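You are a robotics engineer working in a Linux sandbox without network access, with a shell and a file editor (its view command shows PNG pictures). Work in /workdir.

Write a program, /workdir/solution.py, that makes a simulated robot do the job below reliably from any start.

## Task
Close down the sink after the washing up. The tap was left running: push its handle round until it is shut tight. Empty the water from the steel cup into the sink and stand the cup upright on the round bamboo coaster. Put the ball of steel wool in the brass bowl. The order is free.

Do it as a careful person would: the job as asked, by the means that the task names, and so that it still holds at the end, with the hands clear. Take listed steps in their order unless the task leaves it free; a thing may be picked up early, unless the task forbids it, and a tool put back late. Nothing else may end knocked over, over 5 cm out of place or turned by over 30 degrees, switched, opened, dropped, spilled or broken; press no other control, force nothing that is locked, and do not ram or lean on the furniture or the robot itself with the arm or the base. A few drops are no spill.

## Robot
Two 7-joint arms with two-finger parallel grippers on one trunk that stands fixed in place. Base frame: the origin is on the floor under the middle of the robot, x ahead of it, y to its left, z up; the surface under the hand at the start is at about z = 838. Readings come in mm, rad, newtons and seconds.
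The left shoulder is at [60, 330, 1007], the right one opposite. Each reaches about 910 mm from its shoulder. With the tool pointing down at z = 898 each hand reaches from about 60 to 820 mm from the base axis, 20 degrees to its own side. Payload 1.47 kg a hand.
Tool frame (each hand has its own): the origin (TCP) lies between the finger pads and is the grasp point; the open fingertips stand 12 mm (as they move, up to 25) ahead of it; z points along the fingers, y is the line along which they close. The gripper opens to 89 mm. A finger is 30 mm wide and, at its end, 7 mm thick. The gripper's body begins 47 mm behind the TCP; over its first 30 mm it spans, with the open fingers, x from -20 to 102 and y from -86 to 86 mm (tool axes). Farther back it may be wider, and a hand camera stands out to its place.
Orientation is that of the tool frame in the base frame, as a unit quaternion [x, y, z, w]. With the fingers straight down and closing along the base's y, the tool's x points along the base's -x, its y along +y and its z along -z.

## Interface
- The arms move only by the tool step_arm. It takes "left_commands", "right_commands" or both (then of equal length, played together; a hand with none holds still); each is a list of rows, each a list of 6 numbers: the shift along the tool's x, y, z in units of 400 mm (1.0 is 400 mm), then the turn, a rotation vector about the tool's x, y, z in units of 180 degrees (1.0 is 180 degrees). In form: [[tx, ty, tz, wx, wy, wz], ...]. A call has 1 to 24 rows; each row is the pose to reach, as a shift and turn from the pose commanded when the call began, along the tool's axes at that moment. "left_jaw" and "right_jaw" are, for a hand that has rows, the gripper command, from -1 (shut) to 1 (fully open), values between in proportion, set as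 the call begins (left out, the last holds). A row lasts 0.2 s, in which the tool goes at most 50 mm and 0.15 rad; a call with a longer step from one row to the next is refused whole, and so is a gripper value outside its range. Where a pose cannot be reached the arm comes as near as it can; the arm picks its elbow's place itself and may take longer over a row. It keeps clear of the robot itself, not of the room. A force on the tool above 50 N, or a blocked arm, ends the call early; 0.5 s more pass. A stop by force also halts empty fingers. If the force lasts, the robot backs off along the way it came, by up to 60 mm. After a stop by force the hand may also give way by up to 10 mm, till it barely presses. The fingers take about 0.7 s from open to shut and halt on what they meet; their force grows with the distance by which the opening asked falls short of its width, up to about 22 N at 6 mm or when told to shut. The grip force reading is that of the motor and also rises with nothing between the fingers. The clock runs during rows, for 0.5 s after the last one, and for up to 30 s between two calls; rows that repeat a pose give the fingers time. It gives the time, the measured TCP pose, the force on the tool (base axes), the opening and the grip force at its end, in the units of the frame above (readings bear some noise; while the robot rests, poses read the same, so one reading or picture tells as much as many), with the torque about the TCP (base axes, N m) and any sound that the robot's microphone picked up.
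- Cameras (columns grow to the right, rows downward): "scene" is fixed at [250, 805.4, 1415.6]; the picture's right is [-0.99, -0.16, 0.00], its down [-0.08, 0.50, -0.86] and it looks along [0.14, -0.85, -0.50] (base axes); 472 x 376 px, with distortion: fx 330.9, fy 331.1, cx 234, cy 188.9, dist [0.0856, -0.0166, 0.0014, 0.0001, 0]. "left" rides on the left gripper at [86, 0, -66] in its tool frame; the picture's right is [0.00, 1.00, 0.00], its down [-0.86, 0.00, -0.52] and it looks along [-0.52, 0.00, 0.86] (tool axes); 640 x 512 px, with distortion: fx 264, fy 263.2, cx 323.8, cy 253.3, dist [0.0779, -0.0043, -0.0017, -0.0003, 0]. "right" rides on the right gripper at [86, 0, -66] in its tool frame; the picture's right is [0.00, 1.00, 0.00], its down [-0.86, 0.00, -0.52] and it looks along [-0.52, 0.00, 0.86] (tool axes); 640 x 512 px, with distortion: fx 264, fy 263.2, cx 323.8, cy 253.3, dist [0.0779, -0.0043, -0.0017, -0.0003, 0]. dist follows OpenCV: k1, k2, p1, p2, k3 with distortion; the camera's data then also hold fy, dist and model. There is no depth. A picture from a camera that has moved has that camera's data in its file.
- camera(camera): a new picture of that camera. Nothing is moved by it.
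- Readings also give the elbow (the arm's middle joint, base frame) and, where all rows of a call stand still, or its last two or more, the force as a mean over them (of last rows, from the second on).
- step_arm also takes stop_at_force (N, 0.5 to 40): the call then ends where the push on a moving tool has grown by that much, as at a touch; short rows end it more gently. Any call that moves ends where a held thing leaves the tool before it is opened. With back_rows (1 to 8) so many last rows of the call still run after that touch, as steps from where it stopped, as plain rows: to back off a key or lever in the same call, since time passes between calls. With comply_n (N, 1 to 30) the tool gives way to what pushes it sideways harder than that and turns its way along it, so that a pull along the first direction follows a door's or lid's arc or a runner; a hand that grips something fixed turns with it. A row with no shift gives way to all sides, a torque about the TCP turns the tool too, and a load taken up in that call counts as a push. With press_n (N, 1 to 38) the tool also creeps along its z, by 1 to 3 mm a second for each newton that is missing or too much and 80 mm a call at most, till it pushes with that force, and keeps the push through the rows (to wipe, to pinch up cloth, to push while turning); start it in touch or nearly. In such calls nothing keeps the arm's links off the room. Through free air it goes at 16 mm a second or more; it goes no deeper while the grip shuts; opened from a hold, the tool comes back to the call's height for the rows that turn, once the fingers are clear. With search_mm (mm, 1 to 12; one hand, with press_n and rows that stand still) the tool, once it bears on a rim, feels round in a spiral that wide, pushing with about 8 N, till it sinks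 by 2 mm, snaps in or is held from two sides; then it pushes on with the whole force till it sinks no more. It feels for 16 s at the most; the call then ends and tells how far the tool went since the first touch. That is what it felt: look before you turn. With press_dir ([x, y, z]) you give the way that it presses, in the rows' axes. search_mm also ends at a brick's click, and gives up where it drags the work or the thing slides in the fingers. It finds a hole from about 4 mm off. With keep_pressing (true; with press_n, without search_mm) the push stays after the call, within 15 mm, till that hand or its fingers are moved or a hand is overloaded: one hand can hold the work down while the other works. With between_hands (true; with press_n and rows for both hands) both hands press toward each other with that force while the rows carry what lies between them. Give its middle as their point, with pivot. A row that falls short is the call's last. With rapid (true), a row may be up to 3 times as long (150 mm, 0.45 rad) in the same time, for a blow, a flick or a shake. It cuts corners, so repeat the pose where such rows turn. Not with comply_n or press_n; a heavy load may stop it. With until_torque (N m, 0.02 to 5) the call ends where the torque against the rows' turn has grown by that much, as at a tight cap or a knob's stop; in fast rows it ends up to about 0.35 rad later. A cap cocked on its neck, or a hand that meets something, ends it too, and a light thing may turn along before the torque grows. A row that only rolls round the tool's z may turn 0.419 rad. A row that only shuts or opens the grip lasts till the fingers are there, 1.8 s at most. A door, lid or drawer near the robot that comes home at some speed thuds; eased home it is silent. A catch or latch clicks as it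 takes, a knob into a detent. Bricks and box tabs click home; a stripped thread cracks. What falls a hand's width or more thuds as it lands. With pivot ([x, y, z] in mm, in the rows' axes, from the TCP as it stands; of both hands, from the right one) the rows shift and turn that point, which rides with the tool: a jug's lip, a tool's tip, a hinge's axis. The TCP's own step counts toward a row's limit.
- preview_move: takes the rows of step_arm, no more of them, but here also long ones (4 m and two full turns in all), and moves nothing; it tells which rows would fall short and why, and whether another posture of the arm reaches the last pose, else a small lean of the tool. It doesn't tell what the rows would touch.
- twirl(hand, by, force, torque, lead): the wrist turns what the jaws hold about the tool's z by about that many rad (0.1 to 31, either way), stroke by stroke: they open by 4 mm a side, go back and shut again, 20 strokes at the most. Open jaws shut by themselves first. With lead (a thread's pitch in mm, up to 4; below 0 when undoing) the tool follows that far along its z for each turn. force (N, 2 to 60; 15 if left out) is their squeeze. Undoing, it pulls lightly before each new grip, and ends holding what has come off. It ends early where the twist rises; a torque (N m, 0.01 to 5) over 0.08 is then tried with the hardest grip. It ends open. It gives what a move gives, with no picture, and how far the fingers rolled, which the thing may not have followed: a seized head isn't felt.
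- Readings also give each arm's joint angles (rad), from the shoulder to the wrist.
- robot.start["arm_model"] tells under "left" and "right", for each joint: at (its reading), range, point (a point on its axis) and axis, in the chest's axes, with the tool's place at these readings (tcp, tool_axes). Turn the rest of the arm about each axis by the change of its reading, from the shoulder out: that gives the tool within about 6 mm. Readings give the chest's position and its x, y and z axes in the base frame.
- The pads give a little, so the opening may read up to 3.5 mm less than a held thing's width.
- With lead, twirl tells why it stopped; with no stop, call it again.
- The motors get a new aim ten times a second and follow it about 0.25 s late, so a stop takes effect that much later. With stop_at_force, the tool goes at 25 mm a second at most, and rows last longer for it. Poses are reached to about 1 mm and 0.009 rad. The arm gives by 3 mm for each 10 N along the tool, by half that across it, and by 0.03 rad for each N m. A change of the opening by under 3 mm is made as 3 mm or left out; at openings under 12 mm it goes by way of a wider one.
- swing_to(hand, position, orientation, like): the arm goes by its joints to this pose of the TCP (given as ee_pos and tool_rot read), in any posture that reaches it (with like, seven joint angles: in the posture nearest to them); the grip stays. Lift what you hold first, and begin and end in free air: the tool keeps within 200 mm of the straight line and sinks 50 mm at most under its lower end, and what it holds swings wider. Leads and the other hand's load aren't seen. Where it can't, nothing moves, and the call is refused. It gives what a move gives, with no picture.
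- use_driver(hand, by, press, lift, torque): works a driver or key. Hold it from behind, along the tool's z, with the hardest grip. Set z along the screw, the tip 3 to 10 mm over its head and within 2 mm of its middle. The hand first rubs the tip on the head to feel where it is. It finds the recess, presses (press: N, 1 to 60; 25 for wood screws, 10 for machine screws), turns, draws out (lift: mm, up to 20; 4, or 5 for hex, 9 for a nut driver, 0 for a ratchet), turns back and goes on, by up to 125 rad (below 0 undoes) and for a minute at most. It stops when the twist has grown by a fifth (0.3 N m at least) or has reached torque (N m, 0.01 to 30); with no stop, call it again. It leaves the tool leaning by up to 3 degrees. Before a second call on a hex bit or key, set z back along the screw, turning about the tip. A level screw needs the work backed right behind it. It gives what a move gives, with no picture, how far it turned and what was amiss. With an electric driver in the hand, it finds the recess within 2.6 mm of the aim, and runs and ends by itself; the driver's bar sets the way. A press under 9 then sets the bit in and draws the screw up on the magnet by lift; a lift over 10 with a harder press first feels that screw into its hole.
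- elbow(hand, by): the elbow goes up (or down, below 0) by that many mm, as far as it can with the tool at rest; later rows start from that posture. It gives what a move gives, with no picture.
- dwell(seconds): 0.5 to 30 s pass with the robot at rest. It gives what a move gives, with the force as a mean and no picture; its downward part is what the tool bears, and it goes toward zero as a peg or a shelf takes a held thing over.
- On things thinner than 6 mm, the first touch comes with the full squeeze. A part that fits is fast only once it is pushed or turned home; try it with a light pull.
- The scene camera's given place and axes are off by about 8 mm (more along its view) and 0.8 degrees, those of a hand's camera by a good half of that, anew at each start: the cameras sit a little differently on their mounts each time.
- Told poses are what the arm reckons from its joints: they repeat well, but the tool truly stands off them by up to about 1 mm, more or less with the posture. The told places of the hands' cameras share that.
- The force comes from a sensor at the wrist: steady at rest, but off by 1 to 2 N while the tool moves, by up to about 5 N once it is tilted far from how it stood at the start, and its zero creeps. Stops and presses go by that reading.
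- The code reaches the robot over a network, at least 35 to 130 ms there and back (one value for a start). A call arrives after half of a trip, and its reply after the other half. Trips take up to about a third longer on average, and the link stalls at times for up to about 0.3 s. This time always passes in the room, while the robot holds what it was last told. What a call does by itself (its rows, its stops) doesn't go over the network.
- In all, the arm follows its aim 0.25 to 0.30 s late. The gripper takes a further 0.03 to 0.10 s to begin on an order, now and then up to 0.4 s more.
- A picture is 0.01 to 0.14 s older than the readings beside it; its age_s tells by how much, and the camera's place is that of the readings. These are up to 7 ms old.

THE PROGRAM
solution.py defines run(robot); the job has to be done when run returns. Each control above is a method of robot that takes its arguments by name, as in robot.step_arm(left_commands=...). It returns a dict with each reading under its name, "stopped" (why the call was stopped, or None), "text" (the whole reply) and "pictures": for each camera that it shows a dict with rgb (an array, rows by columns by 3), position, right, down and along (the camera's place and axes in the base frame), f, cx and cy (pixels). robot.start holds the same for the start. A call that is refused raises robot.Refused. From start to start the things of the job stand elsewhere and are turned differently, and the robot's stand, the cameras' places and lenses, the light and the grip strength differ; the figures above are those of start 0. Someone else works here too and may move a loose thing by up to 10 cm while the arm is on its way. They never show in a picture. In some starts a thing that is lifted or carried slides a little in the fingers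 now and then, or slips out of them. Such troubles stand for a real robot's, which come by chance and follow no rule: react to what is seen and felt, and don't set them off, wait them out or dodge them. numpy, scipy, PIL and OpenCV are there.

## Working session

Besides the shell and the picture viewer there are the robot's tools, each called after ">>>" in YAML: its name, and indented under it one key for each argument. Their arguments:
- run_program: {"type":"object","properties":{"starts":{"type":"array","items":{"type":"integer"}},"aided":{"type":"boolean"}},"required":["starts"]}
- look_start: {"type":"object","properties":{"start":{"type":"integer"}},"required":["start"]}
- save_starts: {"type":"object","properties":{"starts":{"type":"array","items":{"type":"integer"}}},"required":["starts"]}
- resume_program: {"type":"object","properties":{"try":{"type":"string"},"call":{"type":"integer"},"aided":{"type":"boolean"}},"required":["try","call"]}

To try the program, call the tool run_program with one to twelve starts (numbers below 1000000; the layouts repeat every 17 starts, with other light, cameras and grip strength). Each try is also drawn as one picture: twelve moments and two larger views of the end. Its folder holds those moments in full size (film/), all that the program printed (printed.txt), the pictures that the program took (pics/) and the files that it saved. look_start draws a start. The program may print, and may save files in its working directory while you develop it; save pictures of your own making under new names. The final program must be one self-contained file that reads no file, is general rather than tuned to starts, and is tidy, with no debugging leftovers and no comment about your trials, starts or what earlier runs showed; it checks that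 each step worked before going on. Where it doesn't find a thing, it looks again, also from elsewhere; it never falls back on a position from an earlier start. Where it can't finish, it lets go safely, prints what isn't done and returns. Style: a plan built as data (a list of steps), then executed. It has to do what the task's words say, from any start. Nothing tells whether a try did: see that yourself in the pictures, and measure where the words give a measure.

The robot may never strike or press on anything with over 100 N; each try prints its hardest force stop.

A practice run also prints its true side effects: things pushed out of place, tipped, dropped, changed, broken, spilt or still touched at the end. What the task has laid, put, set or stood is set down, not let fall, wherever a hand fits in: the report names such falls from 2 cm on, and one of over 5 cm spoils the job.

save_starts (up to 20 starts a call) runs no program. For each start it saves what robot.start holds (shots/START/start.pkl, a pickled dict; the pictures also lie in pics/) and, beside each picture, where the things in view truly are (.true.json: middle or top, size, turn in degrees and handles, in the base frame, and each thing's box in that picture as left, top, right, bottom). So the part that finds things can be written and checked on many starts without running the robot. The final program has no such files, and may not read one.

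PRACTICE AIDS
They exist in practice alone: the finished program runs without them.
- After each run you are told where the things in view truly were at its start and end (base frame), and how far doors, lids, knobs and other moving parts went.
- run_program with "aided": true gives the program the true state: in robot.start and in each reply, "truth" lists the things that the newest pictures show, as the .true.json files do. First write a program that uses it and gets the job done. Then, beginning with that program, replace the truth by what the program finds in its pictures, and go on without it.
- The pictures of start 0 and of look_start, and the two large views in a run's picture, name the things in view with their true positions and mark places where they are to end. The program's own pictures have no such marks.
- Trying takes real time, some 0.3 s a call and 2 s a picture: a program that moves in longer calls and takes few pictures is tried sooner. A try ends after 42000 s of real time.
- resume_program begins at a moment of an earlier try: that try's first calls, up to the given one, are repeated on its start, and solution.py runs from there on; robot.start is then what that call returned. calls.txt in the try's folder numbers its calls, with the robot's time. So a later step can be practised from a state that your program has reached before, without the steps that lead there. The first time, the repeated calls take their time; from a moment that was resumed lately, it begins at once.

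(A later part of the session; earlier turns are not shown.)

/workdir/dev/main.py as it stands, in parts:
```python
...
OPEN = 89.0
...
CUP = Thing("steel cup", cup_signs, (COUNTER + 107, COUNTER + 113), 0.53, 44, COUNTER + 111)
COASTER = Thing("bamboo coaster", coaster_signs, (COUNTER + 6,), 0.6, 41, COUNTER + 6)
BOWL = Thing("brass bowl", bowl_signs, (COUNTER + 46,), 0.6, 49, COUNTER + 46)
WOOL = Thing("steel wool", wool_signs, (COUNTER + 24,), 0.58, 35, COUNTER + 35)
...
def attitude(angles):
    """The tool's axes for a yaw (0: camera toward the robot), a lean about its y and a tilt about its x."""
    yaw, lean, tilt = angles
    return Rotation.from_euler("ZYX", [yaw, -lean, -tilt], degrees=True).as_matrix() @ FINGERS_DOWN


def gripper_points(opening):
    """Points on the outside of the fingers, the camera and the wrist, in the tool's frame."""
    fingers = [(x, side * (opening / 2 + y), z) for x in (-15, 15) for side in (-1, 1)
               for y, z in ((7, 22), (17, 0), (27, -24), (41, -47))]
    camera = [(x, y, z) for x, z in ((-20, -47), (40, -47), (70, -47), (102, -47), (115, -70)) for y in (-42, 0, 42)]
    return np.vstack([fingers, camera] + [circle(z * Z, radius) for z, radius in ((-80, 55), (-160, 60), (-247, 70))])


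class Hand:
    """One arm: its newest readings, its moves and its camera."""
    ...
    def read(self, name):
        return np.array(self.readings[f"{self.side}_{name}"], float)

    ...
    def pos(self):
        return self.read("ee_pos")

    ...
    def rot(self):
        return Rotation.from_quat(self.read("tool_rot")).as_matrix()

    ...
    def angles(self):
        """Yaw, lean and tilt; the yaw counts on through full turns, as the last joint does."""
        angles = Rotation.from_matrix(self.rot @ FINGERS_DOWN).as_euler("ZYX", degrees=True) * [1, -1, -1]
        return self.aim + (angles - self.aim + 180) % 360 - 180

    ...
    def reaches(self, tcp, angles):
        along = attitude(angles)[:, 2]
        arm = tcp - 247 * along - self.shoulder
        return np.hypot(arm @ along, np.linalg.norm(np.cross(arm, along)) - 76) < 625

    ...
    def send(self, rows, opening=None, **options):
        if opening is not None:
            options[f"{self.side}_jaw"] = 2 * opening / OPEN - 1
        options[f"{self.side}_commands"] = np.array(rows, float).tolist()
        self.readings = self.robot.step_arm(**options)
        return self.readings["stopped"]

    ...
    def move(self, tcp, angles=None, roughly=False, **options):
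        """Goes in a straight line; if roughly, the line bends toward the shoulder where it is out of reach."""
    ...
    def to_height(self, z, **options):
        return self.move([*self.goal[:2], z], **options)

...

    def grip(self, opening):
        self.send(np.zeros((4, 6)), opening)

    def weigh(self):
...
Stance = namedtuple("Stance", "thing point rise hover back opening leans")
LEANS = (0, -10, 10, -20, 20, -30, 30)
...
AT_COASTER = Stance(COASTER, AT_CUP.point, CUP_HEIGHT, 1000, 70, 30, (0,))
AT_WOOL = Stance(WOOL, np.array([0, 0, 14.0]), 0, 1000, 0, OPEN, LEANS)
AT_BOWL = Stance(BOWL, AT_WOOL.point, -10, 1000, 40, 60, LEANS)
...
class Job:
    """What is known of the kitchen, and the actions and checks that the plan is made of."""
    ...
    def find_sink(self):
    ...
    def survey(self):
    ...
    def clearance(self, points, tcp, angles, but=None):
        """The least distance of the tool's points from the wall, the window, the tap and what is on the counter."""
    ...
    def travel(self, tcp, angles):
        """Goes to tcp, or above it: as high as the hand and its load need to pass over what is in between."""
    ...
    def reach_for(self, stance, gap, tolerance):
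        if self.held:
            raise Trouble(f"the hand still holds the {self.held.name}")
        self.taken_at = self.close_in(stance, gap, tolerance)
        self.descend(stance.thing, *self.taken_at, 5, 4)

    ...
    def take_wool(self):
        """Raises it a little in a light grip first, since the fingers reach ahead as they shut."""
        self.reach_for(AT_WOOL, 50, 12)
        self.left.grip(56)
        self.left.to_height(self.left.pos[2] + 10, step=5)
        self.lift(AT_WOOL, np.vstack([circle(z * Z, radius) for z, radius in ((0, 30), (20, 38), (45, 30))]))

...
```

```bash
cd /workdir && sed -n 105,122p runs/019_start49/calls.txt | cut -c1-260; grep -h "the force  " runs/01[2-6]*/log.txt | grep jaw | cut -c1-500; for r in 014 015 016; do echo == $r; cat runs/${r}_start39/printed.txt | cut -c1-220 | head -40;  cut -c1-200 runs/${r}_start39/log.txt 2>/dev/null | head -30; done; grep -h -A12 scourer shots/0/pics/*left.true.json | head -40
```

```text
105 182.8 s step_arm
106 184.4 s step_arm
107 187.0 s step_arm
108 188.4 s step_arm
109 188.5 s camera
110 190.9 s step_arm
111 191.0 s camera
112 191.9 s camera
113 194.2 s step_arm
114 194.2 s camera
115 196.3 s step_arm
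116 200.1 s step_arm
117 200.2 s camera
118 203.3 s step_arm
119 205.6 s step_arm
120 207.7 s step_arm
121 209.3 s step_arm
122 211.7 s step_arm
115.4 l 4 [644.6  32.5 873.9] [ 79.1 -10.   -0.2] w 52.8 F [-0.2 -0.5  1. ] jaw 0  stopped in row 3 (left hand): the force  ['stops so far: 1, the hardest at 50 N', 'stopped in row 3 (left hand): the force on the tool passed its limit at 50 N (the readings are from after the stop); the commanded pose is now the measured one']
116.4 l 4 [624.8  61.4 876.2] [ 9.4 10.4  0.5] w 45.3 F [ 0.1  0.1 -0.4] jaw 0  stopped in row 4 (left hand): the force  ['stops so far: 1, the hardest at 50 N', 'stopped in row 4 (left hand): the force on the tool passed its limit at 50 N (the readings are from after the stop); the commanded pose is now the measured one']
== 014
begin [624.3  62.  875.6] 88.3 [-0.2  0.  -0.2] 0.0 
80 [624.3  62.  875.7] 79.6 [-0.1 -0.1 -0.3] 0.0 
72 [624.3  62.  875.6] 71.5 [ 0.   0.  -0.1] 0.1 
66 [624.3  62.  876. ] 66.7 [-0.2 -0.1  0.3] 3.1 
60 [624.3  62.  875.9] 60.7 [-0.1 -0.1 -0.3] 3.5 
54 [624.3  62.  875.8] 55.9 [ 0.  -0.1 -0.4] 4.8 
48 [624.6  61.7 876.8] 51.3 [ 0.1 -0.3  1.4] 9.1 
42 [624.5  61.6 876.7] 47.1 [-0.7  0.   2.7] 13.3 
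0 [624.6  61.7 876.8] 43.7 [ 0.1 -0.1  2. ] 22.3 
up [624.9  62.4 889. ] 43.7 [ 0.1 -0.1 -1. ] 22.7 
open [623.6  62.1 876.1] 88.8 [-0.2 -0.2 -0.5] 0.1 
direct 30 [624.5  61.5 877.5] 43.7 [-0.5 -0.4  4.8] 25.0 
direct 20 [623.  62. 875.] 44.4 [ 0.  -0.3  3.1] 23.5 
direct 10 [623.   62.9 876.2] 43.2 [ 0.1 -0.1  0.4] 23.1 stopped in row 5 (left hand): the force on the tool changed 
== 015
(52, 0) 54/0.2 43/3.2  | 55/-0.3! 43/-0.8!  | 54/2.3 46/2.1!  | 54/3.1 43/4.5 
(48, 0) 52/3.6 42/5.3  | 52/5.1 42/7.1  | 52/4.6 41/0.7!  | 51/3.4 42/3.0 
(56, 44, 0) 57/1.7 48/3.5 42/5.2  | 58/1.8 48/3.9 41/0.0!  | 57/1.5! 48/3.8 42/2.8  | 58/1.8 48/3.5 42/4.5 
(0,) 45/2.8  | 43/1.9  | 42/0.1!  | 43/1.7! 
== 016
58 0 59/0.3/g3 43/-0.7/g24 43 down 1.8 | 60/2.1/g3 44/-0.7/g24 42 down 4.6 | 60/0.4/g4 42/-0.8/g24 42 down -1.0 | 59/1.6/g3 43/-0.7/g25 43 down 1.9 | 59/3.2/g3 43/-0.7/g24 43 down 1.7
54 0 56/2.8/g4 44/-0.7/g23 43 down 1.4 | 56/3.1/g4 43/-0.6/g23 43 down 1.8 | 56/2.0/g5 43/-0.8/g22 43 down 0.7 | 56/2.3/g4 43/-0.6/g23 43 down 0.9 | 56/3.2/g4 41/-0.7/g24 41 down 2.3
54 -3 56/3.2/g4 42/-0.7/g26 41 down 6.4 | 56/3.3/g4 42/-0.6/g23 42 down 2.6 | 56/1.7/g4 42/-0.6/g20 41 down 6.2 | 55/4.0/g4 42/-0.8/g22 41 down 3.7 | 55/2.8/g4 42/-0.8/g22 41 down 2.4
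{"time_s": 0.0, "things": [{"name": "kitchen tap", "centre": [695.0, -212.0, 1033.0], "handles": [[679.0, -235.0, 1037.0]], "moves": "turns", "axis": [0.0, 0.0, 1.0], "pivot": [700.0, -205.0, 1025.0], "now": 55.0, "shut_open": [0.0, 90.0], "box": [122, 380, 131, 388]}, {"name": "steel cup", "centre": [398.0, 192.0, 891.0], "size": [88.0, 84.0, 105.0], "yaw": -139.0, "tilt": 0, "foot_top_z": [838.0, 943.0], "box": [342, 182, 399, 247]}, {"name": "steel sink", "centre": [510.0, -205.0, 755.0], "size": [468.0, 328.0, 170.0], "yaw": -90.0, "tilt": 0, "foot_top_z": [670.0, 840.0], "box": [10, 160, 294, 314]}, {"name": "bamboo coaster", "centre": [389.0, 350.0, 841.0], "size": [84.0, 84.0, 6.0], "yaw": -94.0, "tilt": 0, "foot_top_z": [838.0, 844.0], "box": [423, 174, 470, 217]}, {"name": "steel scourer", "centre": [562.0, 90.0, 855.0], "size": [74.0, 74.0, 35.0], "yaw": 81.0, "tilt": 0, "foot_top_z": [838.0, 873.0], "box": [296, 259, 329, 288]}, {"name": "bell metal bowl", "centre": [551.0, 258.0, 861.0], "size": [95.0, 98.0, 46.0], "yaw": -132.0, "tilt": 0, "foot_top_z": [838.0, 884.0], "box": [368, 253, 416, 296]}, {"name": "kitchen light switch", "centre": [91.0, -694.0, 1262.0], "handles": [[91.0, -693.0, 1248.0]], "moves": "turns", "axis": [-1.0, 0.0, 0.0], "pivot": [91.0, -697.0, 1263.0], "now": 22.0, "shut_open": [0.0, 22.0]}, {"name": "kitchen left window bolt", "centre": [721.0, 82.0, 1128.0], "handles": [[704.0, 82.0, 1135.0]], "moves": "slides", "axis": [0.0, 0.0, -1.0], "now": 32.0, "shut_open": [0.0, 32.0], "box": [298, 437, 308, 468]}]}
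```

```bash
cd /workdir && cat dev/e7.py | head -80; grep -h -B1 -A2 "jaw 0 " runs/009*/log.txt runs/010*/log.txt runs/013*/log.txt | grep " l " | grep "jaw 0" | awk '$0 !~ /w [0-9]\.[0-9] /' | cut -c1-200
```

```text
import numpy as np, pickle
from scipy.spatial.transform import Rotation
np.set_printoptions(precision=1, suppress=True, linewidth=160)
COUNTER=838.
DOWN=np.diag([-1.,1,-1])
def attitude(a): return Rotation.from_euler('ZYX',[a[0],-a[1],-a[2]],degrees=True).as_matrix()@DOWN
META=[];Q=[]
class Hand:
    def __init__(s,robot,side,st):
        s.robot,s.side,s.st,s.cmd=robot,side,st,None
        s.shoulder=np.array([60,330 if side=='left' else -330,1007.])
        j7=np.degrees(s.read('joint angles')[6])
        s.aim=np.array([180+s.bearing(s.pos)+(j7 if side=='left' else -j7),0,0])
    def read(s,k): return np.array(s.st['r'][s.side+'_'+k],float)
    def bearing(s,p): return np.degrees(np.arctan2(p[1]-s.shoulder[1],p[0]-s.shoulder[0]))
    @property
    def pos(s): return s.read('ee_pos')
    @property
    def rot(s): return Rotation.from_quat(s.read('tool_rot')).as_matrix()
    @property
    def angles(s):
        a=Rotation.from_matrix(s.rot@DOWN).as_euler('ZYX',degrees=True)*[1,-1,-1]
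        return s.aim+(a-s.aim+180)%360-180
    def send(s,rows,jaw=None,**kw):
        if jaw is not None: kw[s.side+'_jaw']=float(np.clip(jaw/44.5-1,-1,1))
        r=s.st['r']=s.robot.step_arm(**{s.side+'_commands':[[float(x) for x in w] for w in rows]},**kw)
        Q.append((s.side,r['t'],r[s.side+'_joint angles'],r[s.side+'_elbow'])); pickle.dump(Q,open('q.pkl','wb'))
        extra=[l for l in r['text'].split('\n') if not l.startswith(('t:','left_','right_','chest','left joints','right joints')) and 'as much as was asked' not in l]
        if extra: print('   !!',r['t'],extra)
        return r['stopped']
    def follow(s,path,step=45,turn=0.13,**kw):
        u=np.linspace(0,1,41); P=[path(x) for x in u]
        cost=np.cumsum([0]+[max(np.linalg.norm(b[0]-a[0])/step,Rotation.from_matrix(attitude(a[1]).T@attitude(b[1])).magnitude()/turn) for a,b in zip(P,P[1:])])+u*1e-6
        legs=int(np.ceil(cost[-1]/20))
        for leg in range(legs):
            n=int(np.ceil(cost[-1]/legs))+2
            speed=np.minimum(1,np.minimum(np.arange(1,n+1),np.arange(n,0,-1))/3+1e-9) if n>4 else np.ones(n)
            f=np.cumsum(speed)/speed.sum()
            W=[path(x) for x in np.interp((leg+f)*cost[-1]/legs,cost,u)]
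            p,R=(s.pos if s.cmd is None or np.linalg.norm(s.cmd-s.pos)<3 else s.cmd),s.rot
            rows=[[*R.T@(q-p)/400,*Rotation.from_matrix(R.T@attitude(a)).as_rotvec()/np.pi] for q,a in W]
            s.aim=np.array(W[-1][1],float)
            st=s.send(rows,**kw)
            s.cmd=None if st else W[-1][0]
            if st: return st
        e=np.linalg.norm(s.pos-W[-1][0])
        if e>4: print('   short by',e,s.pos,W[-1],s.read('joint angles'))
    def move(s,pos=None,ang=None,**kw):
        p,a=s.pos,s.angles
        q=p if pos is None else np.array(pos,float); b=a if ang is None else np.array(ang,float)
        return s.follow(lambda u:(p+u*(q-p),a+u*(b-a)),**kw)
    def grip(s,w): return s.send([[0]*6]*4,jaw=w)
    def look(s,tag):
        r=s.robot.camera(camera=s.side); T={t['name']:t for t in r['truth']}; s.st['T'].update(T)
        META.append(dict(tag=tag,side=s.side,truth=T,pos=s.pos,rot=s.rot,width=float(s.read('grip_width')),t=s.st['r']['t'],force=s.read('contact_force')))
        pickle.dump(META,open('meta.pkl','wb'))
    def show(s,tag): print(tag,'t',s.st['r']['t'],s.pos,s.angles,'F',s.read('contact_force'),'w',s.read('grip_width'),s.read('gripper_force'),'q',s.read('joint angles'))
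def wrist(h,p,a):
    R=attitude(a); w=p-247*R[:,2]; r=w-h.shoulder; z=R[:,2]
    n=np.cross(z,np.cross(r,z)); return np.hypot(r@z,np.linalg.norm(n)-76)
def run(robot):
    st={'r':robot.start,'T':{t['name']:t for t in robot.start['truth']}}
    L,R=Hand(robot,'left',st),Hand(robot,'right',st)
    T=st['T']; first={k:np.array(v['centre']) for k,v in T.items()}
    def C(n,tag=''):
        c=np.array(T[n]['centre']); return c
    def watch(tag):
        for n in ('steel cup','bamboo coaster','steel scourer','bell metal bowl'):
            c=np.array(T[n]['centre'])
            if np.linalg.norm(c-first[n])>8 and abs(c[2]-first[n][2])<3: print('   moved',tag,n,first[n],c,T[n]['tilt']); first[n]=c
    sink=C('steel sink'); piv=np.array(T['kitchen tap']['pivot'])
    sx,sy=sink[:2]
    L.move([sx-110,sy+520,1120],[55,-20,0]); L.look('survey')
    L.move([sx-110,sy+330,1110],[130,-15,0]); L.look('survey')
    L.move([sx-130,sy+440,1110],[20,-8,0]); L.look('survey'); watch('survey')
    y0=110 if R.angles[0]<180 else 250
    R.move([sx-130,sy-(0 if y0<180 else 60),1130],[y0,-10,0]); R.look('rsurvey')
    R.move([sx-120,sy-100,1120],[180,-31,0]); R.look('rsurvey')
    for tag,d,a in [('tap3',[-130,40,50],[170,-55,0]),('tap2',[-85,-15,80],[190,-50,0]),('tap1',[-130,-100,20],[215,-55,0])]:
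        R.move(piv+d,a); R.look(tag)
112.8 l 4 [487.8  97.8 877.3] [36.3  0.3 -0.1] w 47.9 F [0.3 0.3 2.9] jaw 0   
152.4 l 4 [611.1 219.8 877.2] [323.3   9.9   0.2] w 47.2 F [-0.3 -0.1  4.2] jaw 0   
123.6 l 4 [582.7  62.9 876.5] [38.   0.1 -0.4] w 47.5 F [-2.1  0.7  7.3] jaw 0   
113.7 l 4 [610.5 133.3 877.1] [25.3  9.9  0.2] w 45.3 F [1.4 0.2 2.9] jaw 0   
115.0 l 4 [560.   91.6 876.8] [30.3  9.7  0.2] w 49.3 F [-0.3 -0.1  3. ] jaw 0   
138.1 l 4 [644.2  32.1 877.5] [ 78.5 -10.1  -0.2] w 48.9 F [-0.3 -0.6  4.5] jaw 0   
155.7 l 4 [641.3  33.8 877.2] [ 77.7 -10.1   0.3] w 50.1 F [0.2 0.6 4.3] jaw 0   
138.9 l 4 [683.  286.4 877.2] [70.5 10.5 -0.2] w 46.0 F [-0.1 -0.3  2.6] jaw 0   
121.2 l 4 [561.  117.9 876.4] [12.5 19.9  0.3] w 51.3 F [0.3 0.1 2.4] jaw 0   
144.0 l 4 [535.7 117.8 877.2] [31.3  0.2  0.5] w 43.7 F [0.5 0.3 3.8] jaw 0   
115.4 l 4 [655.8  23.2 877.2] [28.  10.1  0.2] w 51.6 F [0.1 0.4 1.8] jaw 0   
115.4 l 4 [617.7 102.  877.6] [23.3 20.3  0.1] w 47.6 F [-0.6 -0.5  4.2] jaw 0   
116.4 l 4 [624.8  61.4 876.2] [ 9.4 10.4  0.5] w 45.3 F [ 0.1  0.1 -0.4] jaw 0  stopped in row 4 (left hand): the force  ['stops so far: 1, the hardest at 50 N', 'stopped in row 4 (left hand): the for
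115.9 l 4 [501.   93.2 877. ] [46.5 -0.2  0.2] w 46.8 F [-0.4  0.3  3.2] jaw 0   
122.7 l 4 [598.  126.7 877.5] [25.  10.3  0.3] w 47.6 F [0.2 0.6 2.5] jaw 0   
115.0 l 4 [682.5 288.3 876.3] [70.5  9.5 -0.2] w 51.3 F [-0.7 -0.1  2.8] jaw 0   
```

```bash
cd /workdir && cat > dev/exp_wool.py <<'EOF'


# ---- experiment: ways to grip the wool (aided)
def run(robot):
    rng = np.random.default_rng(int(abs(robot.start['left_ee_pos'][1]*10)))
    h = Hand(robot, "left")
    log = open('log.txt', 'w', buffering=1)
    def truth():
        r = robot.camera(camera='left')
        T = {t['name']: t for t in r['truth']}
        return T.get('steel scourer')
    w = [t for t in robot.start['truth'] if t['name'] == 'steel scourer'][0]
    home = np.array(w['centre'], float)
    def kind(s):
        return '' if not s else 'L' if 'left the tool' in s else 'F50' if 'passed its limit' in s else 'f' if 'force' in s else '?'+s[:30]
    def rows(dz, n=4, delay=0):
        up = h.rot.T @ Z
        return [[*(up*dz*np.clip((i+1-delay)/2, 0, 1)/400), 0, 0, 0] for i in range(n)]
    def act(opening, dz=0, n=4, delay=0):
        s = h.send(rows(dz, n, delay), opening, stop_at_force=15)
        return f"{h.width:.0f}/{h.read('contact_force')[2]:.0f}{kind(s)}"
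    def go(p, a, **k):
        for _ in range(3):
            try:
                h.move(p, a, **k); return ''
            except Trouble as e:
                r = kind(str(e))
        return r
    S = {
        'direct0': (0, lambda: [act(0)]),
        'direct-4': (-4, lambda: [act(0)]),
        'direct-8': (-8, lambda: [act(0)]),
        'light-6': (-6, lambda: [act(56), act(None, 10), act(0)]),
        'rise-8': (-8, lambda: [act(78), act(0, 8, 5)]),
        'mid-6': (-6, lambda: [act(46), act(None, 10), act(0)]),
    }
    out = {k: [] for k in S}
    go([*home[:2], 1000], [35, 0, 0], opening=OPEN)
    for trial in range(7):
        for name, (depth, f) in S.items():
            w = truth()
            c = np.array(w['centre'], float)
            if c[2] < 850 or c[2] > 862: print('lost', c); break
            lean = 0 if depth < -5 else rng.choice([0, 10, 20])
            a = np.array([rng.uniform(15, 70), lean, 0])
            tcp = np.array([*(c[:2] + rng.normal(0, 1.5, 2)), 862 + depth]) - attitude(a) @ [0, 0, 14]
            go(tcp + 50 * Z, a, opening=OPEN)
            go(tcp, a, step=10)
            res = f()
            s = h.send(rows(45, 4), 0)
            res.append(f"up {h.width:.0f}{kind(s)}")
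            out[name].append(' '.join(res))
            print(name, a.round(), w['yaw'], c, res, file=log)
            back = np.array([*home[:2], 862 + depth + 2]) - attitude(a) @ [0, 0, 14]
            if h.width > 15:
                go(back + 30 * Z, a); go(back, a, step=10)
            h.grip(OPEN)
            go(h.pos + 70 * Z, a, opening=OPEN)
    for k, v in out.items():
        print(k, ' | '.join(v))
EOF
cat dev/main.py dev/exp_wool.py > solution.py
```

```text
(no output)
```

>>> run_program:
  starts: [47,48,43]
  aided: true

```text
start 47: the program ran to its end; ended at 624 s after 420 calls; force stops 6, the hardest at 61 N; side effects: none; picture: runs/020_start47/film.png
truly, at the start (base frame, mm): kitchen tap middle [695.0, -262.0, 1033.0], turned to 55.0 degrees (shut 0.0, open 90.0); steel cup middle [370.0, 50.0, 891.0], turned -90.0 degrees; steel sink middle [510.0, -255.0, 755.0], turned -90.0 degrees; bamboo coaster middle [310.0, 171.0, 841.0], turned 122.0 degrees; steel scourer middle [486.0, 97.0, 855.0], turned -12.0 degrees; bell metal bowl middle [410.0, 311.0, 861.0], turned 45.0 degrees; kitchen light switch middle [91.0, -744.0, 1262.0], turned to 22.0 degrees (shut 0.0, open 22.0); yard light switch middle [59.0, -744.0, 1264.0], turned to 0.0 degrees (shut 0.0, open 22.0); exhaust fan switch middle [27.0, -744.0, 1264.0], turned to 0.0 degrees (shut 0.0, open 22.0); wash shed light switch middle [-5.0, -744.0, 1262.0], turned to 22.0 degrees (shut 0.0, open 22.0); kitchen left window bolt middle [721.0, 32.0, 1128.0], slid to 32.0 (shut 0.0, open 32.0)
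truly, at the end (base frame, mm): kitchen tap middle [695.0, -262.0, 1033.0], turned to 55.0 degrees (shut 0.0, open 90.0); steel cup middle [343.0, 57.0, 891.0], turned -139.0 degrees; steel sink middle [510.0, -255.0, 755.0], turned -90.0 degrees; bamboo coaster middle [310.0, 171.0, 841.0], turned 122.0 degrees; steel scourer middle [487.0, 98.0, 855.0], turned -13.0 degrees; bell metal bowl middle [410.0, 311.0, 861.0], turned 45.0 degrees; sponge middle [688.0, 106.0, 938.0]; dish soap dispenser middle [688.0, 105.0, 882.0], turned -90.0 degrees; white mug middle [577.0, 370.0, 887.0], turned 80.0 degrees; kitchen left window bolt middle [721.0, 32.0, 1128.0], slid to 32.0 (shut 0.0, open 32.0); white mug middle [674.0, 358.0, 887.0], turned -50.0 degrees; kitchen right window bolt middle [721.0, -71.0, 1128.0], slid to 32.0 (shut 0.0, open 32.0); white mug middle [570.0, 491.0, 887.0], turned 90.0 degrees; white mug middle [666.0, 464.0, 887.0], turned 40.0 degrees; dish drainer middle [622.0, 497.0, 877.0], turned -90.0 degrees
truly, parts that move: kitchen tap turns from 0 (shut) to 90 (open) degrees: 55 at the start, 55 to 55 on the way, 55 at the end; kitchen light switch turns from 0 (shut) to 22 (open) degrees: 22 at the start, 22 to 22 on the way, 22 at the end; yard light switch turns from 0 (shut) to 22 (open) degrees: 0 at the start, 0 to 0 on the way, 0 at the end; exhaust fan switch turns from 0 (shut) to 22 (open) degrees: 0 at the start, 0 to 0 on the way, 0 at the end; wash shed light switch turns from 0 (shut) to 22 (open) degrees: 22 at the start, 22 to 22 on the way, 22 at the end; kitchen left window bolt slides from 0 (shut) to 32 (open) mm: 32 at the start, 32 to 32 on the way, 32 at the end; kitchen right window bolt slides from 0 (shut) to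 32 (open) mm: 32 at the start, 32 to 32 on the way, 32 at the end
direct0 52/1 up 42 | 50/1 up 42 | 45/3 up 41 | 48/3 up 43 | 47/3 up 43 | 43/4 up 42 | 43/6 up 41
direct-4 50/5 up 42 | 50/6 up 41 | 45/4 up 42 | 48/5 up 41 | 48/6 up 41 | 49/4 up 42 | 46/7 up 42
direct-8 50/11 up 41 | 46/11 up 41 | 41/9 up 40 | 47/8 up 41 | 41/8 up 40 | 49/10 up 41 | 41/10 up 40
light-6 57/3 57/-1 41/-1 up 40 | 64/5 57/-0 42/-0 up 40 | 57/3 57/0 41/0 up 41 | 57/5 57/-1 41/-1 up 41 | 57/6 58/-0 41/-0 up 41 | 57/4 56/-0 40/-0 up 40 | 57/6 57/0 42/-0 up 40
rise-8 78/-0 48/-1 up 41 | 78/-0 49/-0 up 41 | 78/-0 48/-0 up 41 | 78/-0 48/-1 up 42 | 78/-0 44/-0 up 40 | 78/0 48/-0 up 41 | 78/0 46/0 up 40
mid-6 49/6 49/-0 41/-0 up 41 | 49/7 49/-0 41/-0 up 41 | 49/5 49/-0 40/-0 up 40 | 49/6 49/-0 41/-0 up 41 | 49/6 49/-0 41/-1 up 40 | 49/7 49/-0 41/-0 up 41 | 49/8 49/0 41/-0 up 41

start 48: the program ran to its end; ended at 613 s after 417 calls; force stops 5, the hardest at 56 N; side effects: none; picture: runs/020_start48/film.png
truly, at the start (base frame, mm): kitchen tap middle [745.0, -162.0, 1033.0], turned to 55.0 degrees (shut 0.0, open 90.0); steel cup middle [339.0, 189.0, 891.0], turned -116.0 degrees; steel sink middle [560.0, -155.0, 755.0], turned -90.0 degrees; bamboo coaster middle [415.0, 349.0, 841.0], turned -115.0 degrees; steel scourer middle [573.0, 175.0, 855.0], turned -49.0 degrees; bell metal bowl middle [582.0, 320.0, 861.0], turned -107.0 degrees; yard light switch middle [109.0, -644.0, 1264.0], turned to 0.0 degrees (shut 0.0, open 22.0); exhaust fan switch middle [77.0, -644.0, 1264.0], turned to 0.0 degrees (shut 0.0, open 22.0); wash shed light switch middle [45.0, -644.0, 1262.0], turned to 22.0 degrees (shut 0.0, open 22.0); kitchen left window bolt middle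 [771.0, 132.0, 1128.0], slid to 32.0 (shut 0.0, open 32.0); kitchen right window bolt middle [771.0, 29.0, 1128.0], slid to 32.0 (shut 0.0, open 32.0)
truly, at the end (base frame, mm): kitchen tap middle [745.0, -162.0, 1033.0], turned to 55.0 degrees (shut 0.0, open 90.0); steel cup middle [339.0, 189.0, 891.0], turned -116.0 degrees; steel sink middle [560.0, -155.0, 755.0], turned -90.0 degrees; bamboo coaster middle [415.0, 349.0, 841.0], turned -115.0 degrees; steel scourer middle [572.0, 172.0, 855.0], turned -49.0 degrees; bell metal bowl middle [582.0, 320.0, 861.0], turned -107.0 degrees; sponge middle [751.0, 209.0, 938.0]; dish soap dispenser middle [753.0, 208.0, 882.0], turned -89.0 degrees; kitchen left window bolt middle [771.0, 132.0, 1128.0], slid to 32.0 (shut 0.0, open 32.0); white mug middle [627.0, 470.0, 887.0], turned 80.0 degrees; kitchen right window bolt middle [771.0, 29.0, 1128.0], slid to 32.0 (shut 0.0, open 32.0); white mug middle [724.0, 458.0, 887.0], turned -50.0 degrees; white mug middle [716.0, 563.0, 887.0], turned 40.0 degrees; white mug middle [620.0, 590.0, 887.0], turned 90.0 degrees; dish drainer middle [672.0, 597.0, 877.0], turned -90.0 degrees
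truly, parts that move: kitchen tap turns from 0 (shut) to 90 (open) degrees: 55 at the start, 55 to 55 on the way, 55 at the end; yard light switch turns from 0 (shut) to 22 (open) degrees: 0 at the start, 0 to 0 on the way, 0 at the end; exhaust fan switch turns from 0 (shut) to 22 (open) degrees: 0 at the start, 0 to 0 on the way, 0 at the end; wash shed light switch turns from 0 (shut) to 22 (open) degrees: 22 at the start, 22 to 22 on the way, 22 at the end; kitchen left window bolt slides from 0 (shut) to 32 (open) mm: 32 at the start, 32 to 32 on the way, 32 at the end; kitchen right window bolt slides from 0 (shut) to 32 (open) mm: 32 at the start, 32 to 32 on the way, 32 at the end
direct0 0/0 up 0 | 54/1 up 47 | 51/2 up 45 | 52/1 up 46 | 53/0 up 46 | 51/3 up 45 | 52/1F50 up 45
direct-4 45/3 up 39 | 49/6 up 45 | 48/4 up 45 | 47/8 up 45 | 48/6 up 45 | 50/3 up 44 | 46/5 up 44
direct-8 49/9 up 44 | 47/8 up 45 | 51/8 up 43 | 50/8 up 43 | 45/8 up 43 | 47/8 up 45 | 45/8 up 43
light-6 59/5 58/0 46/-0 up 45 | 58/5 58/0 45/0 up 43 | 58/5 58/0 45/-0 up 44 | 59/6 58/0 46/0 up 44 | 58/5 58/0 46/0 up 45 | 58/4 58/0 46/0 up 45 | 58/5 58/0 45/-0 up 44
rise-8 78/0 50/-0 up 45 | 78/0 50/0 up 45 | 78/0 50/-0 up 45 | 78/0 50/0 up 45 | 78/1 49/0 up 43 | 78/0 50/0 up 45 | 78/0 52/-0 up 44
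mid-6 51/8 50/0 45/0 up 45 | 50/7 50/-0 44/-0 up 44 | 51/8 50/0 45/0 up 45 | 50/8 50/0 44/0 up 44 | 53/7 50/-0 45/0 up 45 | 50/7 50/0 43/0 up 43 | 50/7 49/-0 43/-0 up 43

start 43: the program ran to its end; ended at 643 s after 415 calls; force stops 2, the hardest at 50 N; side effects: none; picture: runs/020_start43/film.png
truly, at the start (base frame, mm): kitchen tap middle [745.0, -162.0, 1033.0], turned to 55.0 degrees (shut 0.0, open 90.0); steel cup middle [475.0, 311.0, 891.0], turned -178.0 degrees; steel sink middle [560.0, -155.0, 755.0], turned -90.0 degrees; bamboo coaster middle [357.0, 315.0, 841.0], turned 7.0 degrees; steel scourer middle [573.0, 117.0, 855.0], turned 147.0 degrees; bell metal bowl middle [602.0, 292.0, 861.0], turned -168.0 degrees; kitchen light switch middle [141.0, -644.0, 1262.0], turned to 22.0 degrees (shut 0.0, open 22.0); yard light switch middle [109.0, -644.0, 1264.0], turned to 0.0 degrees (shut 0.0, open 22.0); exhaust fan switch middle [77.0, -644.0, 1264.0], turned to 0.0 degrees (shut 0.0, open 22.0); wash shed light switch middle [45.0, -644.0, 1262.0], turned to 22.0 degrees (shut 0.0, open 22.0)
truly, at the end (base frame, mm): kitchen tap middle [745.0, -162.0, 1033.0], turned to 55.0 degrees (shut 0.0, open 90.0); steel cup middle [475.0, 311.0, 891.0], turned -178.0 degrees; steel sink middle [560.0, -155.0, 755.0], turned -90.0 degrees; bamboo coaster middle [357.0, 315.0, 841.0], turned 7.0 degrees; steel scourer middle [574.0, 117.0, 855.0], turned 140.0 degrees; bell metal bowl middle [602.0, 292.0, 861.0], turned -168.0 degrees; sponge middle [738.0, 206.0, 938.0]; dish soap dispenser middle [738.0, 205.0, 882.0], turned -90.0 degrees; kitchen light switch middle [141.0, -644.0, 1262.0], turned to 22.0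 degrees (shut 0.0, open 22.0); yard light switch middle [109.0, -644.0, 1264.0], turned to 0.0 degrees (shut 0.0, open 22.0); exhaust fan switch middle [77.0, -644.0, 1264.0], turned to 0.0 degrees (shut 0.0, open 22.0); kitchen left window bolt middle [771.0, 132.0, 1128.0], slid to 32.0 (shut 0.0, open 32.0); wash shed light switch middle [45.0, -644.0, 1262.0], turned to 22.0 degrees (shut 0.0, open 22.0); kitchen right window bolt middle [771.0, 29.0, 1128.0], slid to 32.0 (shut 0.0, open 32.0); white mug middle [627.0, 470.0, 887.0], turned 80.0 degrees
truly, parts that move: kitchen tap turns from 0 (shut) to 90 (open) degrees: 55 at the start, 55 to 55 on the way, 55 at the end; kitchen light switch turns from 0 (shut) to 22 (open) degrees: 22 at the start, 22 to 22 on the way, 22 at the end; yard light switch turns from 0 (shut) to 22 (open) degrees: 0 at the start, 0 to 0 on the way, 0 at the end; exhaust fan switch turns from 0 (shut) to 22 (open) degrees: 0 at the start, 0 to 0 on the way, 0 at the end; wash shed light switch turns from 0 (shut) to 22 (open) degrees: 22 at the start, 22 to 22 on the way, 22 at the end; kitchen left window bolt slides from 0 (shut) to 32 (open) mm: 32 at the start, 32 to 32 on the way, 32 at the end; kitchen right window bolt slides from 0 (shut) to 32 (open) mm: 32 at the start, 32 to 32 on the way, 32 at the end
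direct0 50/3 up 43 | 44/5 up 43 | 51/2 up 43 | 48/5 up 42 | 52/0F50 up 42 | 44/6 up 42 | 43/2f up 42
direct-4 44/6 up 41 | 46/8 up 42 | 46/5 up 41 | 45/5 up 42 | 47/6 up 41 | 46/4 up 41 | 46/5 up 41
direct-8 44/9 up 42 | 41/7 up 41 | 46/9 up 40 | 48/9 up 41 | 47/8 up 42 | 46/8 up 42 | 41/8 up 41
light-6 58/5 57/-0 41/-0 up 40 | 53/7 59/0L 43/-0 up 42 | 56/6 55/-0 42/-0 up 42 | 58/0 59/-0L 42/0 up 40 | 58/-0 56/-0 42/-0 up 42 | 58/6 58/-0 43/-0 up 42 | 56/4 56/-0 42/-0 up 42
rise-8 78/0 47/3 up 42 | 78/0 47/-0 up 42 | 78/0 47/-0 up 41 | 78/0 44/-0 up 42 | 78/0 48/-0 up 42 | 78/-0 45/-0 up 41 | 78/-0 45/-0 up 40
mid-6 49/8 49/-0 42/0 up 42 | 49/7 49/-0 42/-0 up 42 | 49/5 49/-0 41/-0 up 41 | 50/7 49/-0 42/-0 up 42 | 49/9 49/-0 42/0 up 42 | 49/6 49/-0 41/-0 up 41 | 49/8 49/-0 42/-0 up 42
```

```bash
cd /workdir && cp dev/main.py dev/main_019.py && python3 - <<'EOF'
p='dev/main.py'; s=open(p).read()
def rep(a,b):
    global s
    assert s.count(a)==1,(s.count(a),a)
    s=s.replace(a,b)
rep('''    def grip(self, opening):
        self.send(np.zeros((4, 6)), opening)
''','''    def grip(self, opening, rise=0):
        up = np.append(rise * self.rot[2] / 400, (0, 0, 0))
        self.send([share * up for share in (0.5, 1, 1, 1, 1)], opening)
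''')
rep('''AT_WOOL = Stance(WOOL, np.array([0, 0, 14.0]), 0, 1000, 0, OPEN, LEANS)''','''AT_WOOL = Stance(WOOL, np.array([0, 0, 14.0]), -6, 1000, 0, OPEN, LEANS)''')
rep('''        """Raises it a little in a light grip first, since the fingers reach ahead as they shut."""
        self.reach_for(AT_WOOL, 50, 12)
        self.left.grip(56)
        self.left.to_height(self.left.pos[2] + 10, step=5)
''','''        """The hand rises while the fingers shut, since they reach ahead as they do so."""
        self.reach_for(AT_WOOL, 56, 12)
        self.left.grip(78)
        self.left.grip(0, rise=8)
''')
open(p,'w').write(s)
EOF
cat > dev/exp_rel.py <<'EOF'

# ---- experiment: release in the bowl (aided)
PLAN=[PLAN[0],PLAN[3]._replace(reviewed=False)]
def _tr(j,tag):
    T={t['name']:t for t in j.left.robot.camera(camera='left')['truth']}
    w,b=T.get('steel scourer'),T.get('bell metal bowl')
    print(tag,'z %.0f w %.0f g %.0f'%(j.left.pos[2],j.left.width,j.left.read('gripper_force')),j.left.read('contact_force'),w and (w['centre'],w['tilt']),b and (b['centre'],b['tilt']))
def _release(self,openings):
    print(self.left.angles)
    _tr(self,'touch')
    for z, opening in openings:
        if z > self.left.pos[2] + 1:
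            self.left.to_height(z, step=10); _tr(self,' up')
        self.left.grip(opening); _tr(self,' open')
    self.held = None
    self.left.to_height(self.left.pos[2] + 60, step=20)
    self.left.to_height(1030, opening=OPEN)
Job.release=_release
Job.review=lambda j:None
EOF
cat dev/main.py dev/hook.py dev/exp_rel.py > solution.py
```

```text
(no output)
```

>>> run_program:
  starts: [43,44,47]
  aided: true

```text
start 43: the program ran to its end; ended at 61 s after 37 calls; force stops 0; side effects: none; picture: runs/021_start43/film.png
truly, at the start (base frame, mm): kitchen tap middle [745.0, -162.0, 1033.0], turned to 55.0 degrees (shut 0.0, open 90.0); steel cup middle [475.0, 311.0, 891.0], turned -178.0 degrees; steel sink middle [560.0, -155.0, 755.0], turned -90.0 degrees; bamboo coaster middle [357.0, 315.0, 841.0], turned 7.0 degrees; steel scourer middle [573.0, 117.0, 855.0], turned 147.0 degrees; bell metal bowl middle [602.0, 292.0, 861.0], turned -168.0 degrees; kitchen light switch middle [141.0, -644.0, 1262.0], turned to 22.0 degrees (shut 0.0, open 22.0); yard light switch middle [109.0, -644.0, 1264.0], turned to 0.0 degrees (shut 0.0, open 22.0); exhaust fan switch middle [77.0, -644.0, 1264.0], turned to 0.0 degrees (shut 0.0, open 22.0); wash shed light switch middle [45.0, -644.0, 1262.0], turned to 22.0 degrees (shut 0.0, open 22.0)
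truly, at the end (base frame, mm): kitchen tap middle [745.0, -162.0, 1033.0], turned to 55.0 degrees (shut 0.0, open 90.0); steel cup middle [475.0, 311.0, 891.0], turned -178.0 degrees; steel sink middle [560.0, -155.0, 755.0], turned -90.0 degrees; bamboo coaster middle [357.0, 315.0, 841.0], turned 7.0 degrees; steel scourer middle [604.0, 292.0, 865.0], turned -133.0 degrees; bell metal bowl middle [602.0, 292.0, 861.0], turned -168.0 degrees; sponge middle [738.0, 206.0, 938.0]; kitchen light switch middle [141.0, -644.0, 1262.0], turned to 22.0 degrees (shut 0.0, open 22.0); white mug middle [627.0, 470.0, 887.0], turned 80.0 degrees; dish soap dispenser middle [738.0, 205.0, 882.0], turned -90.0 degrees; yard light switch middle [109.0, -644.0, 1264.0], turned to 0.0 degrees (shut 0.0, open 22.0); white mug middle [724.0, 458.0, 887.0], turned -50.0 degrees; exhaust fan switch middle [77.0, -644.0, 1264.0], turned to 0.0 degrees (shut 0.0, open 22.0); kitchen left window bolt middle [771.0, 132.0, 1128.0], slid to 32.0 (shut 0.0, open 32.0); wash shed light switch middle [45.0, -644.0, 1262.0], turned to 22.0 degrees (shut 0.0, open 22.0); white mug middle [620.0, 591.0, 887.0], turned 90.0 degrees
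truly, parts that move: kitchen tap turns from 0 (shut) to 90 (open) degrees: 55 at the start, 55 to 55 on the way, 55 at the end; kitchen light switch turns from 0 (shut) to 22 (open) degrees: 22 at the start, 22 to 22 on the way, 22 at the end; yard light switch turns from 0 (shut) to 22 (open) degrees: 0 at the start, 0 to 0 on the way, 0 at the end; exhaust fan switch turns from 0 (shut) to 22 (open) degrees: 0 at the start, 0 to 0 on the way, 0 at the end; wash shed light switch turns from 0 (shut) to 22 (open) degrees: 22 at the start, 22 to 22 on the way, 22 at the end; kitchen left window bolt slides from 0 (shut) to 32 (open) mm: 32 at the start, 32 to 32 on the way, 32 at the end; kitchen right window bolt slides from 0 (shut) to 32 (open) mm: 32 at the start, 32 to 32 on the way, 32 at the end
[101.2  -0.4  -0.3]
touch z 887 w 42 g 23 [0.4 0.9 0.1] ([603.0, 291.0, 866.0], 1) ([602.0, 292.0, 861.0], 0)
 up z 898 w 42 g 23 [ 0.2  0.4 -0.2] ([603.0, 291.0, 877.0], 0) ([602.0, 292.0, 861.0], 0)
 open z 898 w 58 g 1 [0.3 0.3 0.4] ([603.0, 292.0, 865.0], 4) ([602.0, 292.0, 861.0], 0)
 up z 912 w 58 g 1 [ 0.4  0.2 -0.1] ([603.0, 292.0, 878.0], 4) ([602.0, 292.0, 861.0], 0)
 open z 912 w 75 g 0 [0.4 0.3 0.1] ([604.0, 292.0, 865.0], 4) ([602.0, 292.0, 861.0], 0)
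All done.

start 44: the program ran to its end; ended at 57 s after 36 calls; force stops 0; side effects: none; picture: runs/021_start44/film.png
truly, at the start (base frame, mm): kitchen tap middle [745.0, -312.0, 1033.0], turned to 55.0 degrees (shut 0.0, open 90.0); steel cup middle [358.0, 117.0, 891.0], turned 37.0 degrees; steel sink middle [560.0, -305.0, 755.0], turned -90.0 degrees; bamboo coaster middle [382.0, 321.0, 841.0], turned 86.0 degrees; steel scourer middle [617.0, 9.0, 855.0], turned -63.0 degrees; bell metal bowl middle [605.0, 148.0, 861.0], turned -132.0 degrees
truly, at the end (base frame, mm): kitchen tap middle [745.0, -312.0, 1033.0], turned to 55.0 degrees (shut 0.0, open 90.0); steel cup middle [358.0, 117.0, 891.0], turned 37.0 degrees; steel sink middle [560.0, -305.0, 755.0], turned -90.0 degrees; bamboo coaster middle [382.0, 321.0, 841.0], turned 86.0 degrees; steel scourer middle [608.0, 151.0, 865.0], turned -41.0 degrees; bell metal bowl middle [605.0, 148.0, 861.0], turned -132.0 degrees; sponge middle [738.0, 55.0, 938.0]; white mug middle [627.0, 320.0, 887.0], turned 80.0 degrees; dish soap dispenser middle [738.0, 55.0, 882.0], turned -90.0 degrees; white mug middle [724.0, 308.0, 887.0], turned -50.0 degrees; kitchen left window bolt middle [771.0, -18.0, 1128.0], slid to 32.0 (shut 0.0, open 32.0); white mug middle [620.0, 440.0, 887.0], turned 90.0 degrees; white mug middle [716.0, 413.0, 887.0], turned 40.0 degrees; wooden spatula middle [701.0, 440.0, 954.0], turned 91.0 degrees; kitchen right window bolt middle [771.0, -121.0, 1128.0], slid to 32.0 (shut 0.0, open 32.0); dish drainer middle [672.0, 447.0, 877.0], turned -90.0 degrees
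truly, parts that move: kitchen tap turns from 0 (shut) to 90 (open) degrees: 55 at the start, 55 to 55 on the way, 55 at the end; kitchen left window bolt slides from 0 (shut) to 32 (open) mm: 32 at the start, 32 to 32 on the way, 32 at the end; kitchen right window bolt slides from 0 (shut) to 32 (open) mm: 32 at the start, 32 to 32 on the way, 32 at the end
[36.6 30.1  0.2]
touch z 885 w 42 g 23 [-0.2 -0.3  0.6] ([610.0, 153.0, 868.0], 20) ([605.0, 148.0, 861.0], 0)
 up z 896 w 42 g 23 [ 0.1 -0.1  0.1] ([609.0, 153.0, 879.0], 20) ([605.0, 148.0, 861.0], 0)
 open z 896 w 58 g 1 [ 0.1 -0.2  0.8] ([609.0, 153.0, 865.0], 13) ([605.0, 148.0, 861.0], 0)
 up z 910 w 58 g 0 [-0.2  0.   0. ] ([610.0, 152.0, 878.0], 13) ([605.0, 148.0, 861.0], 0)
 open z 910 w 75 g 0 [-0.1  0.   0.3] ([608.0, 151.0, 865.0], 12) ([605.0, 148.0, 861.0], 0)
All done.

start 47: the program ran to its end; ended at 65 s after 37 calls; force stops 0; side effects: none; picture: runs/021_start47/film.png
truly, at the start (base frame, mm): kitchen tap middle [695.0, -262.0, 1033.0], turned to 55.0 degrees (shut 0.0, open 90.0); steel cup middle [370.0, 50.0, 891.0], turned -90.0 degrees; steel sink middle [510.0, -255.0, 755.0], turned -90.0 degrees; bamboo coaster middle [310.0, 171.0, 841.0], turned 122.0 degrees; steel scourer middle [486.0, 97.0, 855.0], turned -12.0 degrees; bell metal bowl middle [410.0, 311.0, 861.0], turned 45.0 degrees; kitchen light switch middle [91.0, -744.0, 1262.0], turned to 22.0 degrees (shut 0.0, open 22.0); yard light switch middle [59.0, -744.0, 1264.0], turned to 0.0 degrees (shut 0.0, open 22.0); exhaust fan switch middle [27.0, -744.0, 1264.0], turned to 0.0 degrees (shut 0.0, open 22.0); wash shed light switch middle [-5.0, -744.0, 1262.0], turned to 22.0 degrees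 (shut 0.0, open 22.0); kitchen left window bolt middle [721.0, 32.0, 1128.0], slid to 32.0 (shut 0.0, open 32.0)
truly, at the end (base frame, mm): kitchen tap middle [695.0, -262.0, 1033.0], turned to 55.0 degrees (shut 0.0, open 90.0); steel cup middle [370.0, 50.0, 891.0], turned -90.0 degrees; steel sink middle [510.0, -255.0, 755.0], turned -90.0 degrees; bamboo coaster middle [310.0, 171.0, 841.0], turned 122.0 degrees; steel scourer middle [409.0, 309.0, 865.0], turned 103.0 degrees; bell metal bowl middle [410.0, 310.0, 861.0], turned 45.0 degrees; white mug middle [577.0, 370.0, 887.0], turned 80.0 degrees; kitchen light switch middle [91.0, -744.0, 1262.0], turned to 22.0 degrees (shut 0.0, open 22.0); white mug middle [570.0, 491.0, 887.0], turned 90.0 degrees; white mug middle [674.0, 358.0, 887.0], turned -50.0 degrees; wooden spatula middle [651.0, 490.0, 954.0], turned 91.0 degrees; white mug middle [666.0, 464.0, 887.0], turned 40.0 degrees; dish drainer middle [622.0, 497.0, 877.0], turned -90.0 degrees; sponge middle [688.0, 106.0, 938.0]; dish soap dispenser middle [688.0, 105.0, 882.0], turned -90.0 degrees; tea strainer middle [662.0, 601.0, 850.0], turned -90.0 degrees
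truly, parts that move: kitchen tap turns from 0 (shut) to 90 (open) degrees: 55 at the start, 55 to 55 on the way, 55 at the end; kitchen light switch turns from 0 (shut) to 22 (open) degrees: 22 at the start, 22 to 22 on the way, 22 at the end; yard light switch turns from 0 (shut) to 22 (open) degrees: 0 at the start, 0 to 0 on the way, 0 at the end; exhaust fan switch turns from 0 (shut) to 22 (open) degrees: 0 at the start, 0 to 0 on the way, 0 at the end; wash shed light switch turns from 0 (shut) to 22 (open) degrees: 22 at the start, 22 to 22 on the way, 22 at the end; kitchen left window bolt slides from 0 (shut) to 32 (open) mm: 32 at the start, 32 to 32 on the way, 32 at the end; kitchen right window bolt slides from 0 (shut) to 32 (open) mm: 32 at the start, 32 to 32 on the way, 32 at the end
[331.    0.2  -0.1]
touch z 884 w 40 g 26 [-0.1 -0.3 -0.5] ([408.0, 309.0, 865.0], 1) ([410.0, 311.0, 861.0], 0)
 up z 899 w 40 g 26 [ 0.2  0.1 -0.7] ([408.0, 309.0, 879.0], 1) ([410.0, 311.0, 861.0], 0)
 open z 899 w 58 g 0 [ 0.6  0.6 -0.1] ([409.0, 309.0, 865.0], 9) ([410.0, 310.0, 861.0], 0)
 up z 912 w 58 g 0 [ 0.5  0.  -0.4] ([409.0, 309.0, 865.0], 9) ([410.0, 310.0, 861.0], 0)
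 open z 912 w 75 g 0 [ 0.4  0.  -0.5] ([409.0, 309.0, 865.0], 9) ([410.0, 310.0, 861.0], 0)
All done.
```

```bash
cd /workdir && cat > dev/exp_wool.py <<'EOF'


# ---- experiment: ways to grip the wool (aided)
def run(robot):
    rng = np.random.default_rng(int(abs(robot.start['left_ee_pos'][1]*10)))
    job = Job(robot); job.find_sink(); job.survey()
    h = job.left
    log = open('log.txt', 'w', buffering=1)
    def truth():
        r = robot.camera(camera='left')
        T = {t['name']: t for t in r['truth']}
        for th, n in ((CUP, 'steel cup'), (BOWL, 'bell metal bowl'), (COASTER, 'bamboo coaster')):
            if n in T: job.places[th] = np.array(T[n]['centre'], float)
        return T.get('steel scourer')
    home = job.places[WOOL].copy()
    def kind(s):
        return '' if not s else 'L' if 'left the tool' in s else 'F50' if 'passed its limit' in s else 'f' if 'force' in s else '?'+s[:30]
    def rows(dz, shares):
        return [[*(h.rot[2]*dz*s/400), 0, 0, 0] for s in shares]
    def act(opening, dz=0, shares=(0,0,0,0)):
        s = h.send(rows(dz, shares), opening, stop_at_force=20)
        return f"{h.width:.0f}/{h.read('contact_force')[2]:.0f}{kind(s)}"
    def go(tag, p, a, **k):
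        for _ in range(3):
            try:
                h.move(p, a, **k); return
            except Trouble as e:
                print('  stop at', tag, kind(str(e)), h.pos.round(), h.angles.round())
    S = {
        'direct-6': (-6, lambda: [act(0)]),
        'rise-6': (-6, lambda: [act(78), act(0, 8, (.5, 1, 1, 1, 1))]),
        'late-6': (-6, lambda: [act(78), act(0, 6, (0, .5, 1, 1, 1))]),
    }
    out = {k: [] for k in S}; bad = {k: [] for k in S}
    job.travel([*home[:2], 1000], [35, 0, 0])
    for trial in range(14):
        for name, (depth, f) in S.items():
            w = truth()
            if w is None: print('not seen'); return
            c = np.array(w['centre'], float)
            if c[2] < 850 or c[2] > 862: print('lost', c); break
            for _ in range(200):
                a = np.array([rng.uniform(5, 110), rng.choice([0, 0, 10, 20, 30, -10]), 0])
                tcp = np.array([*(c[:2] + rng.normal(0, 1.5, 2)), 862 + depth]) - attitude(a) @ [0, 0, 14]
                back = np.array([*home[:2], 862 + depth + 2]) - attitude(a) @ [0, 0, 14]
                if all(job.clearance(gripper_points(OPEN), p, a, WOOL) > 15 and h.reaches(p + 140 * Z, a) for p in (tcp, back)): break
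            go('hover', [*tcp[:2], 1000], a, opening=OPEN)
            go('down', tcp, a, step=20)
            res = f()
            s = h.send(rows(45, (.2, .6, 1, 1)), 0)
            w = truth() if trial < 4 else None
            res.append(f"up{h.width:.0f}{kind(s)}" + (f" d{w['centre'][2]-h.pos[2]:.0f}" if w else ''))
            line = f'{a[1]:.0f}: ' + ' '.join(res[-2:])
            out[name].append(line)
            if any(k in line for k in 'LFf?') or h.width < 15: bad[name].append(line)
            print(name, a.round(), c, res, file=log)
            if h.width > 15:
                go('back', back + 30 * Z, a); go('set', back, a, step=10)
            s = h.send(rows(0, (0, 0, 0)), OPEN)
            if s: print('  stop at open', kind(s))
            go('away', [*h.pos[:2], 1000], a, opening=OPEN)
    for k, v in out.items():
        print(k, len(v), ' | '.join(v[:4]), ' BAD:', bad[k])
EOF
cat dev/main.py dev/exp_wool.py > solution.py
```

```text
(no output)
```

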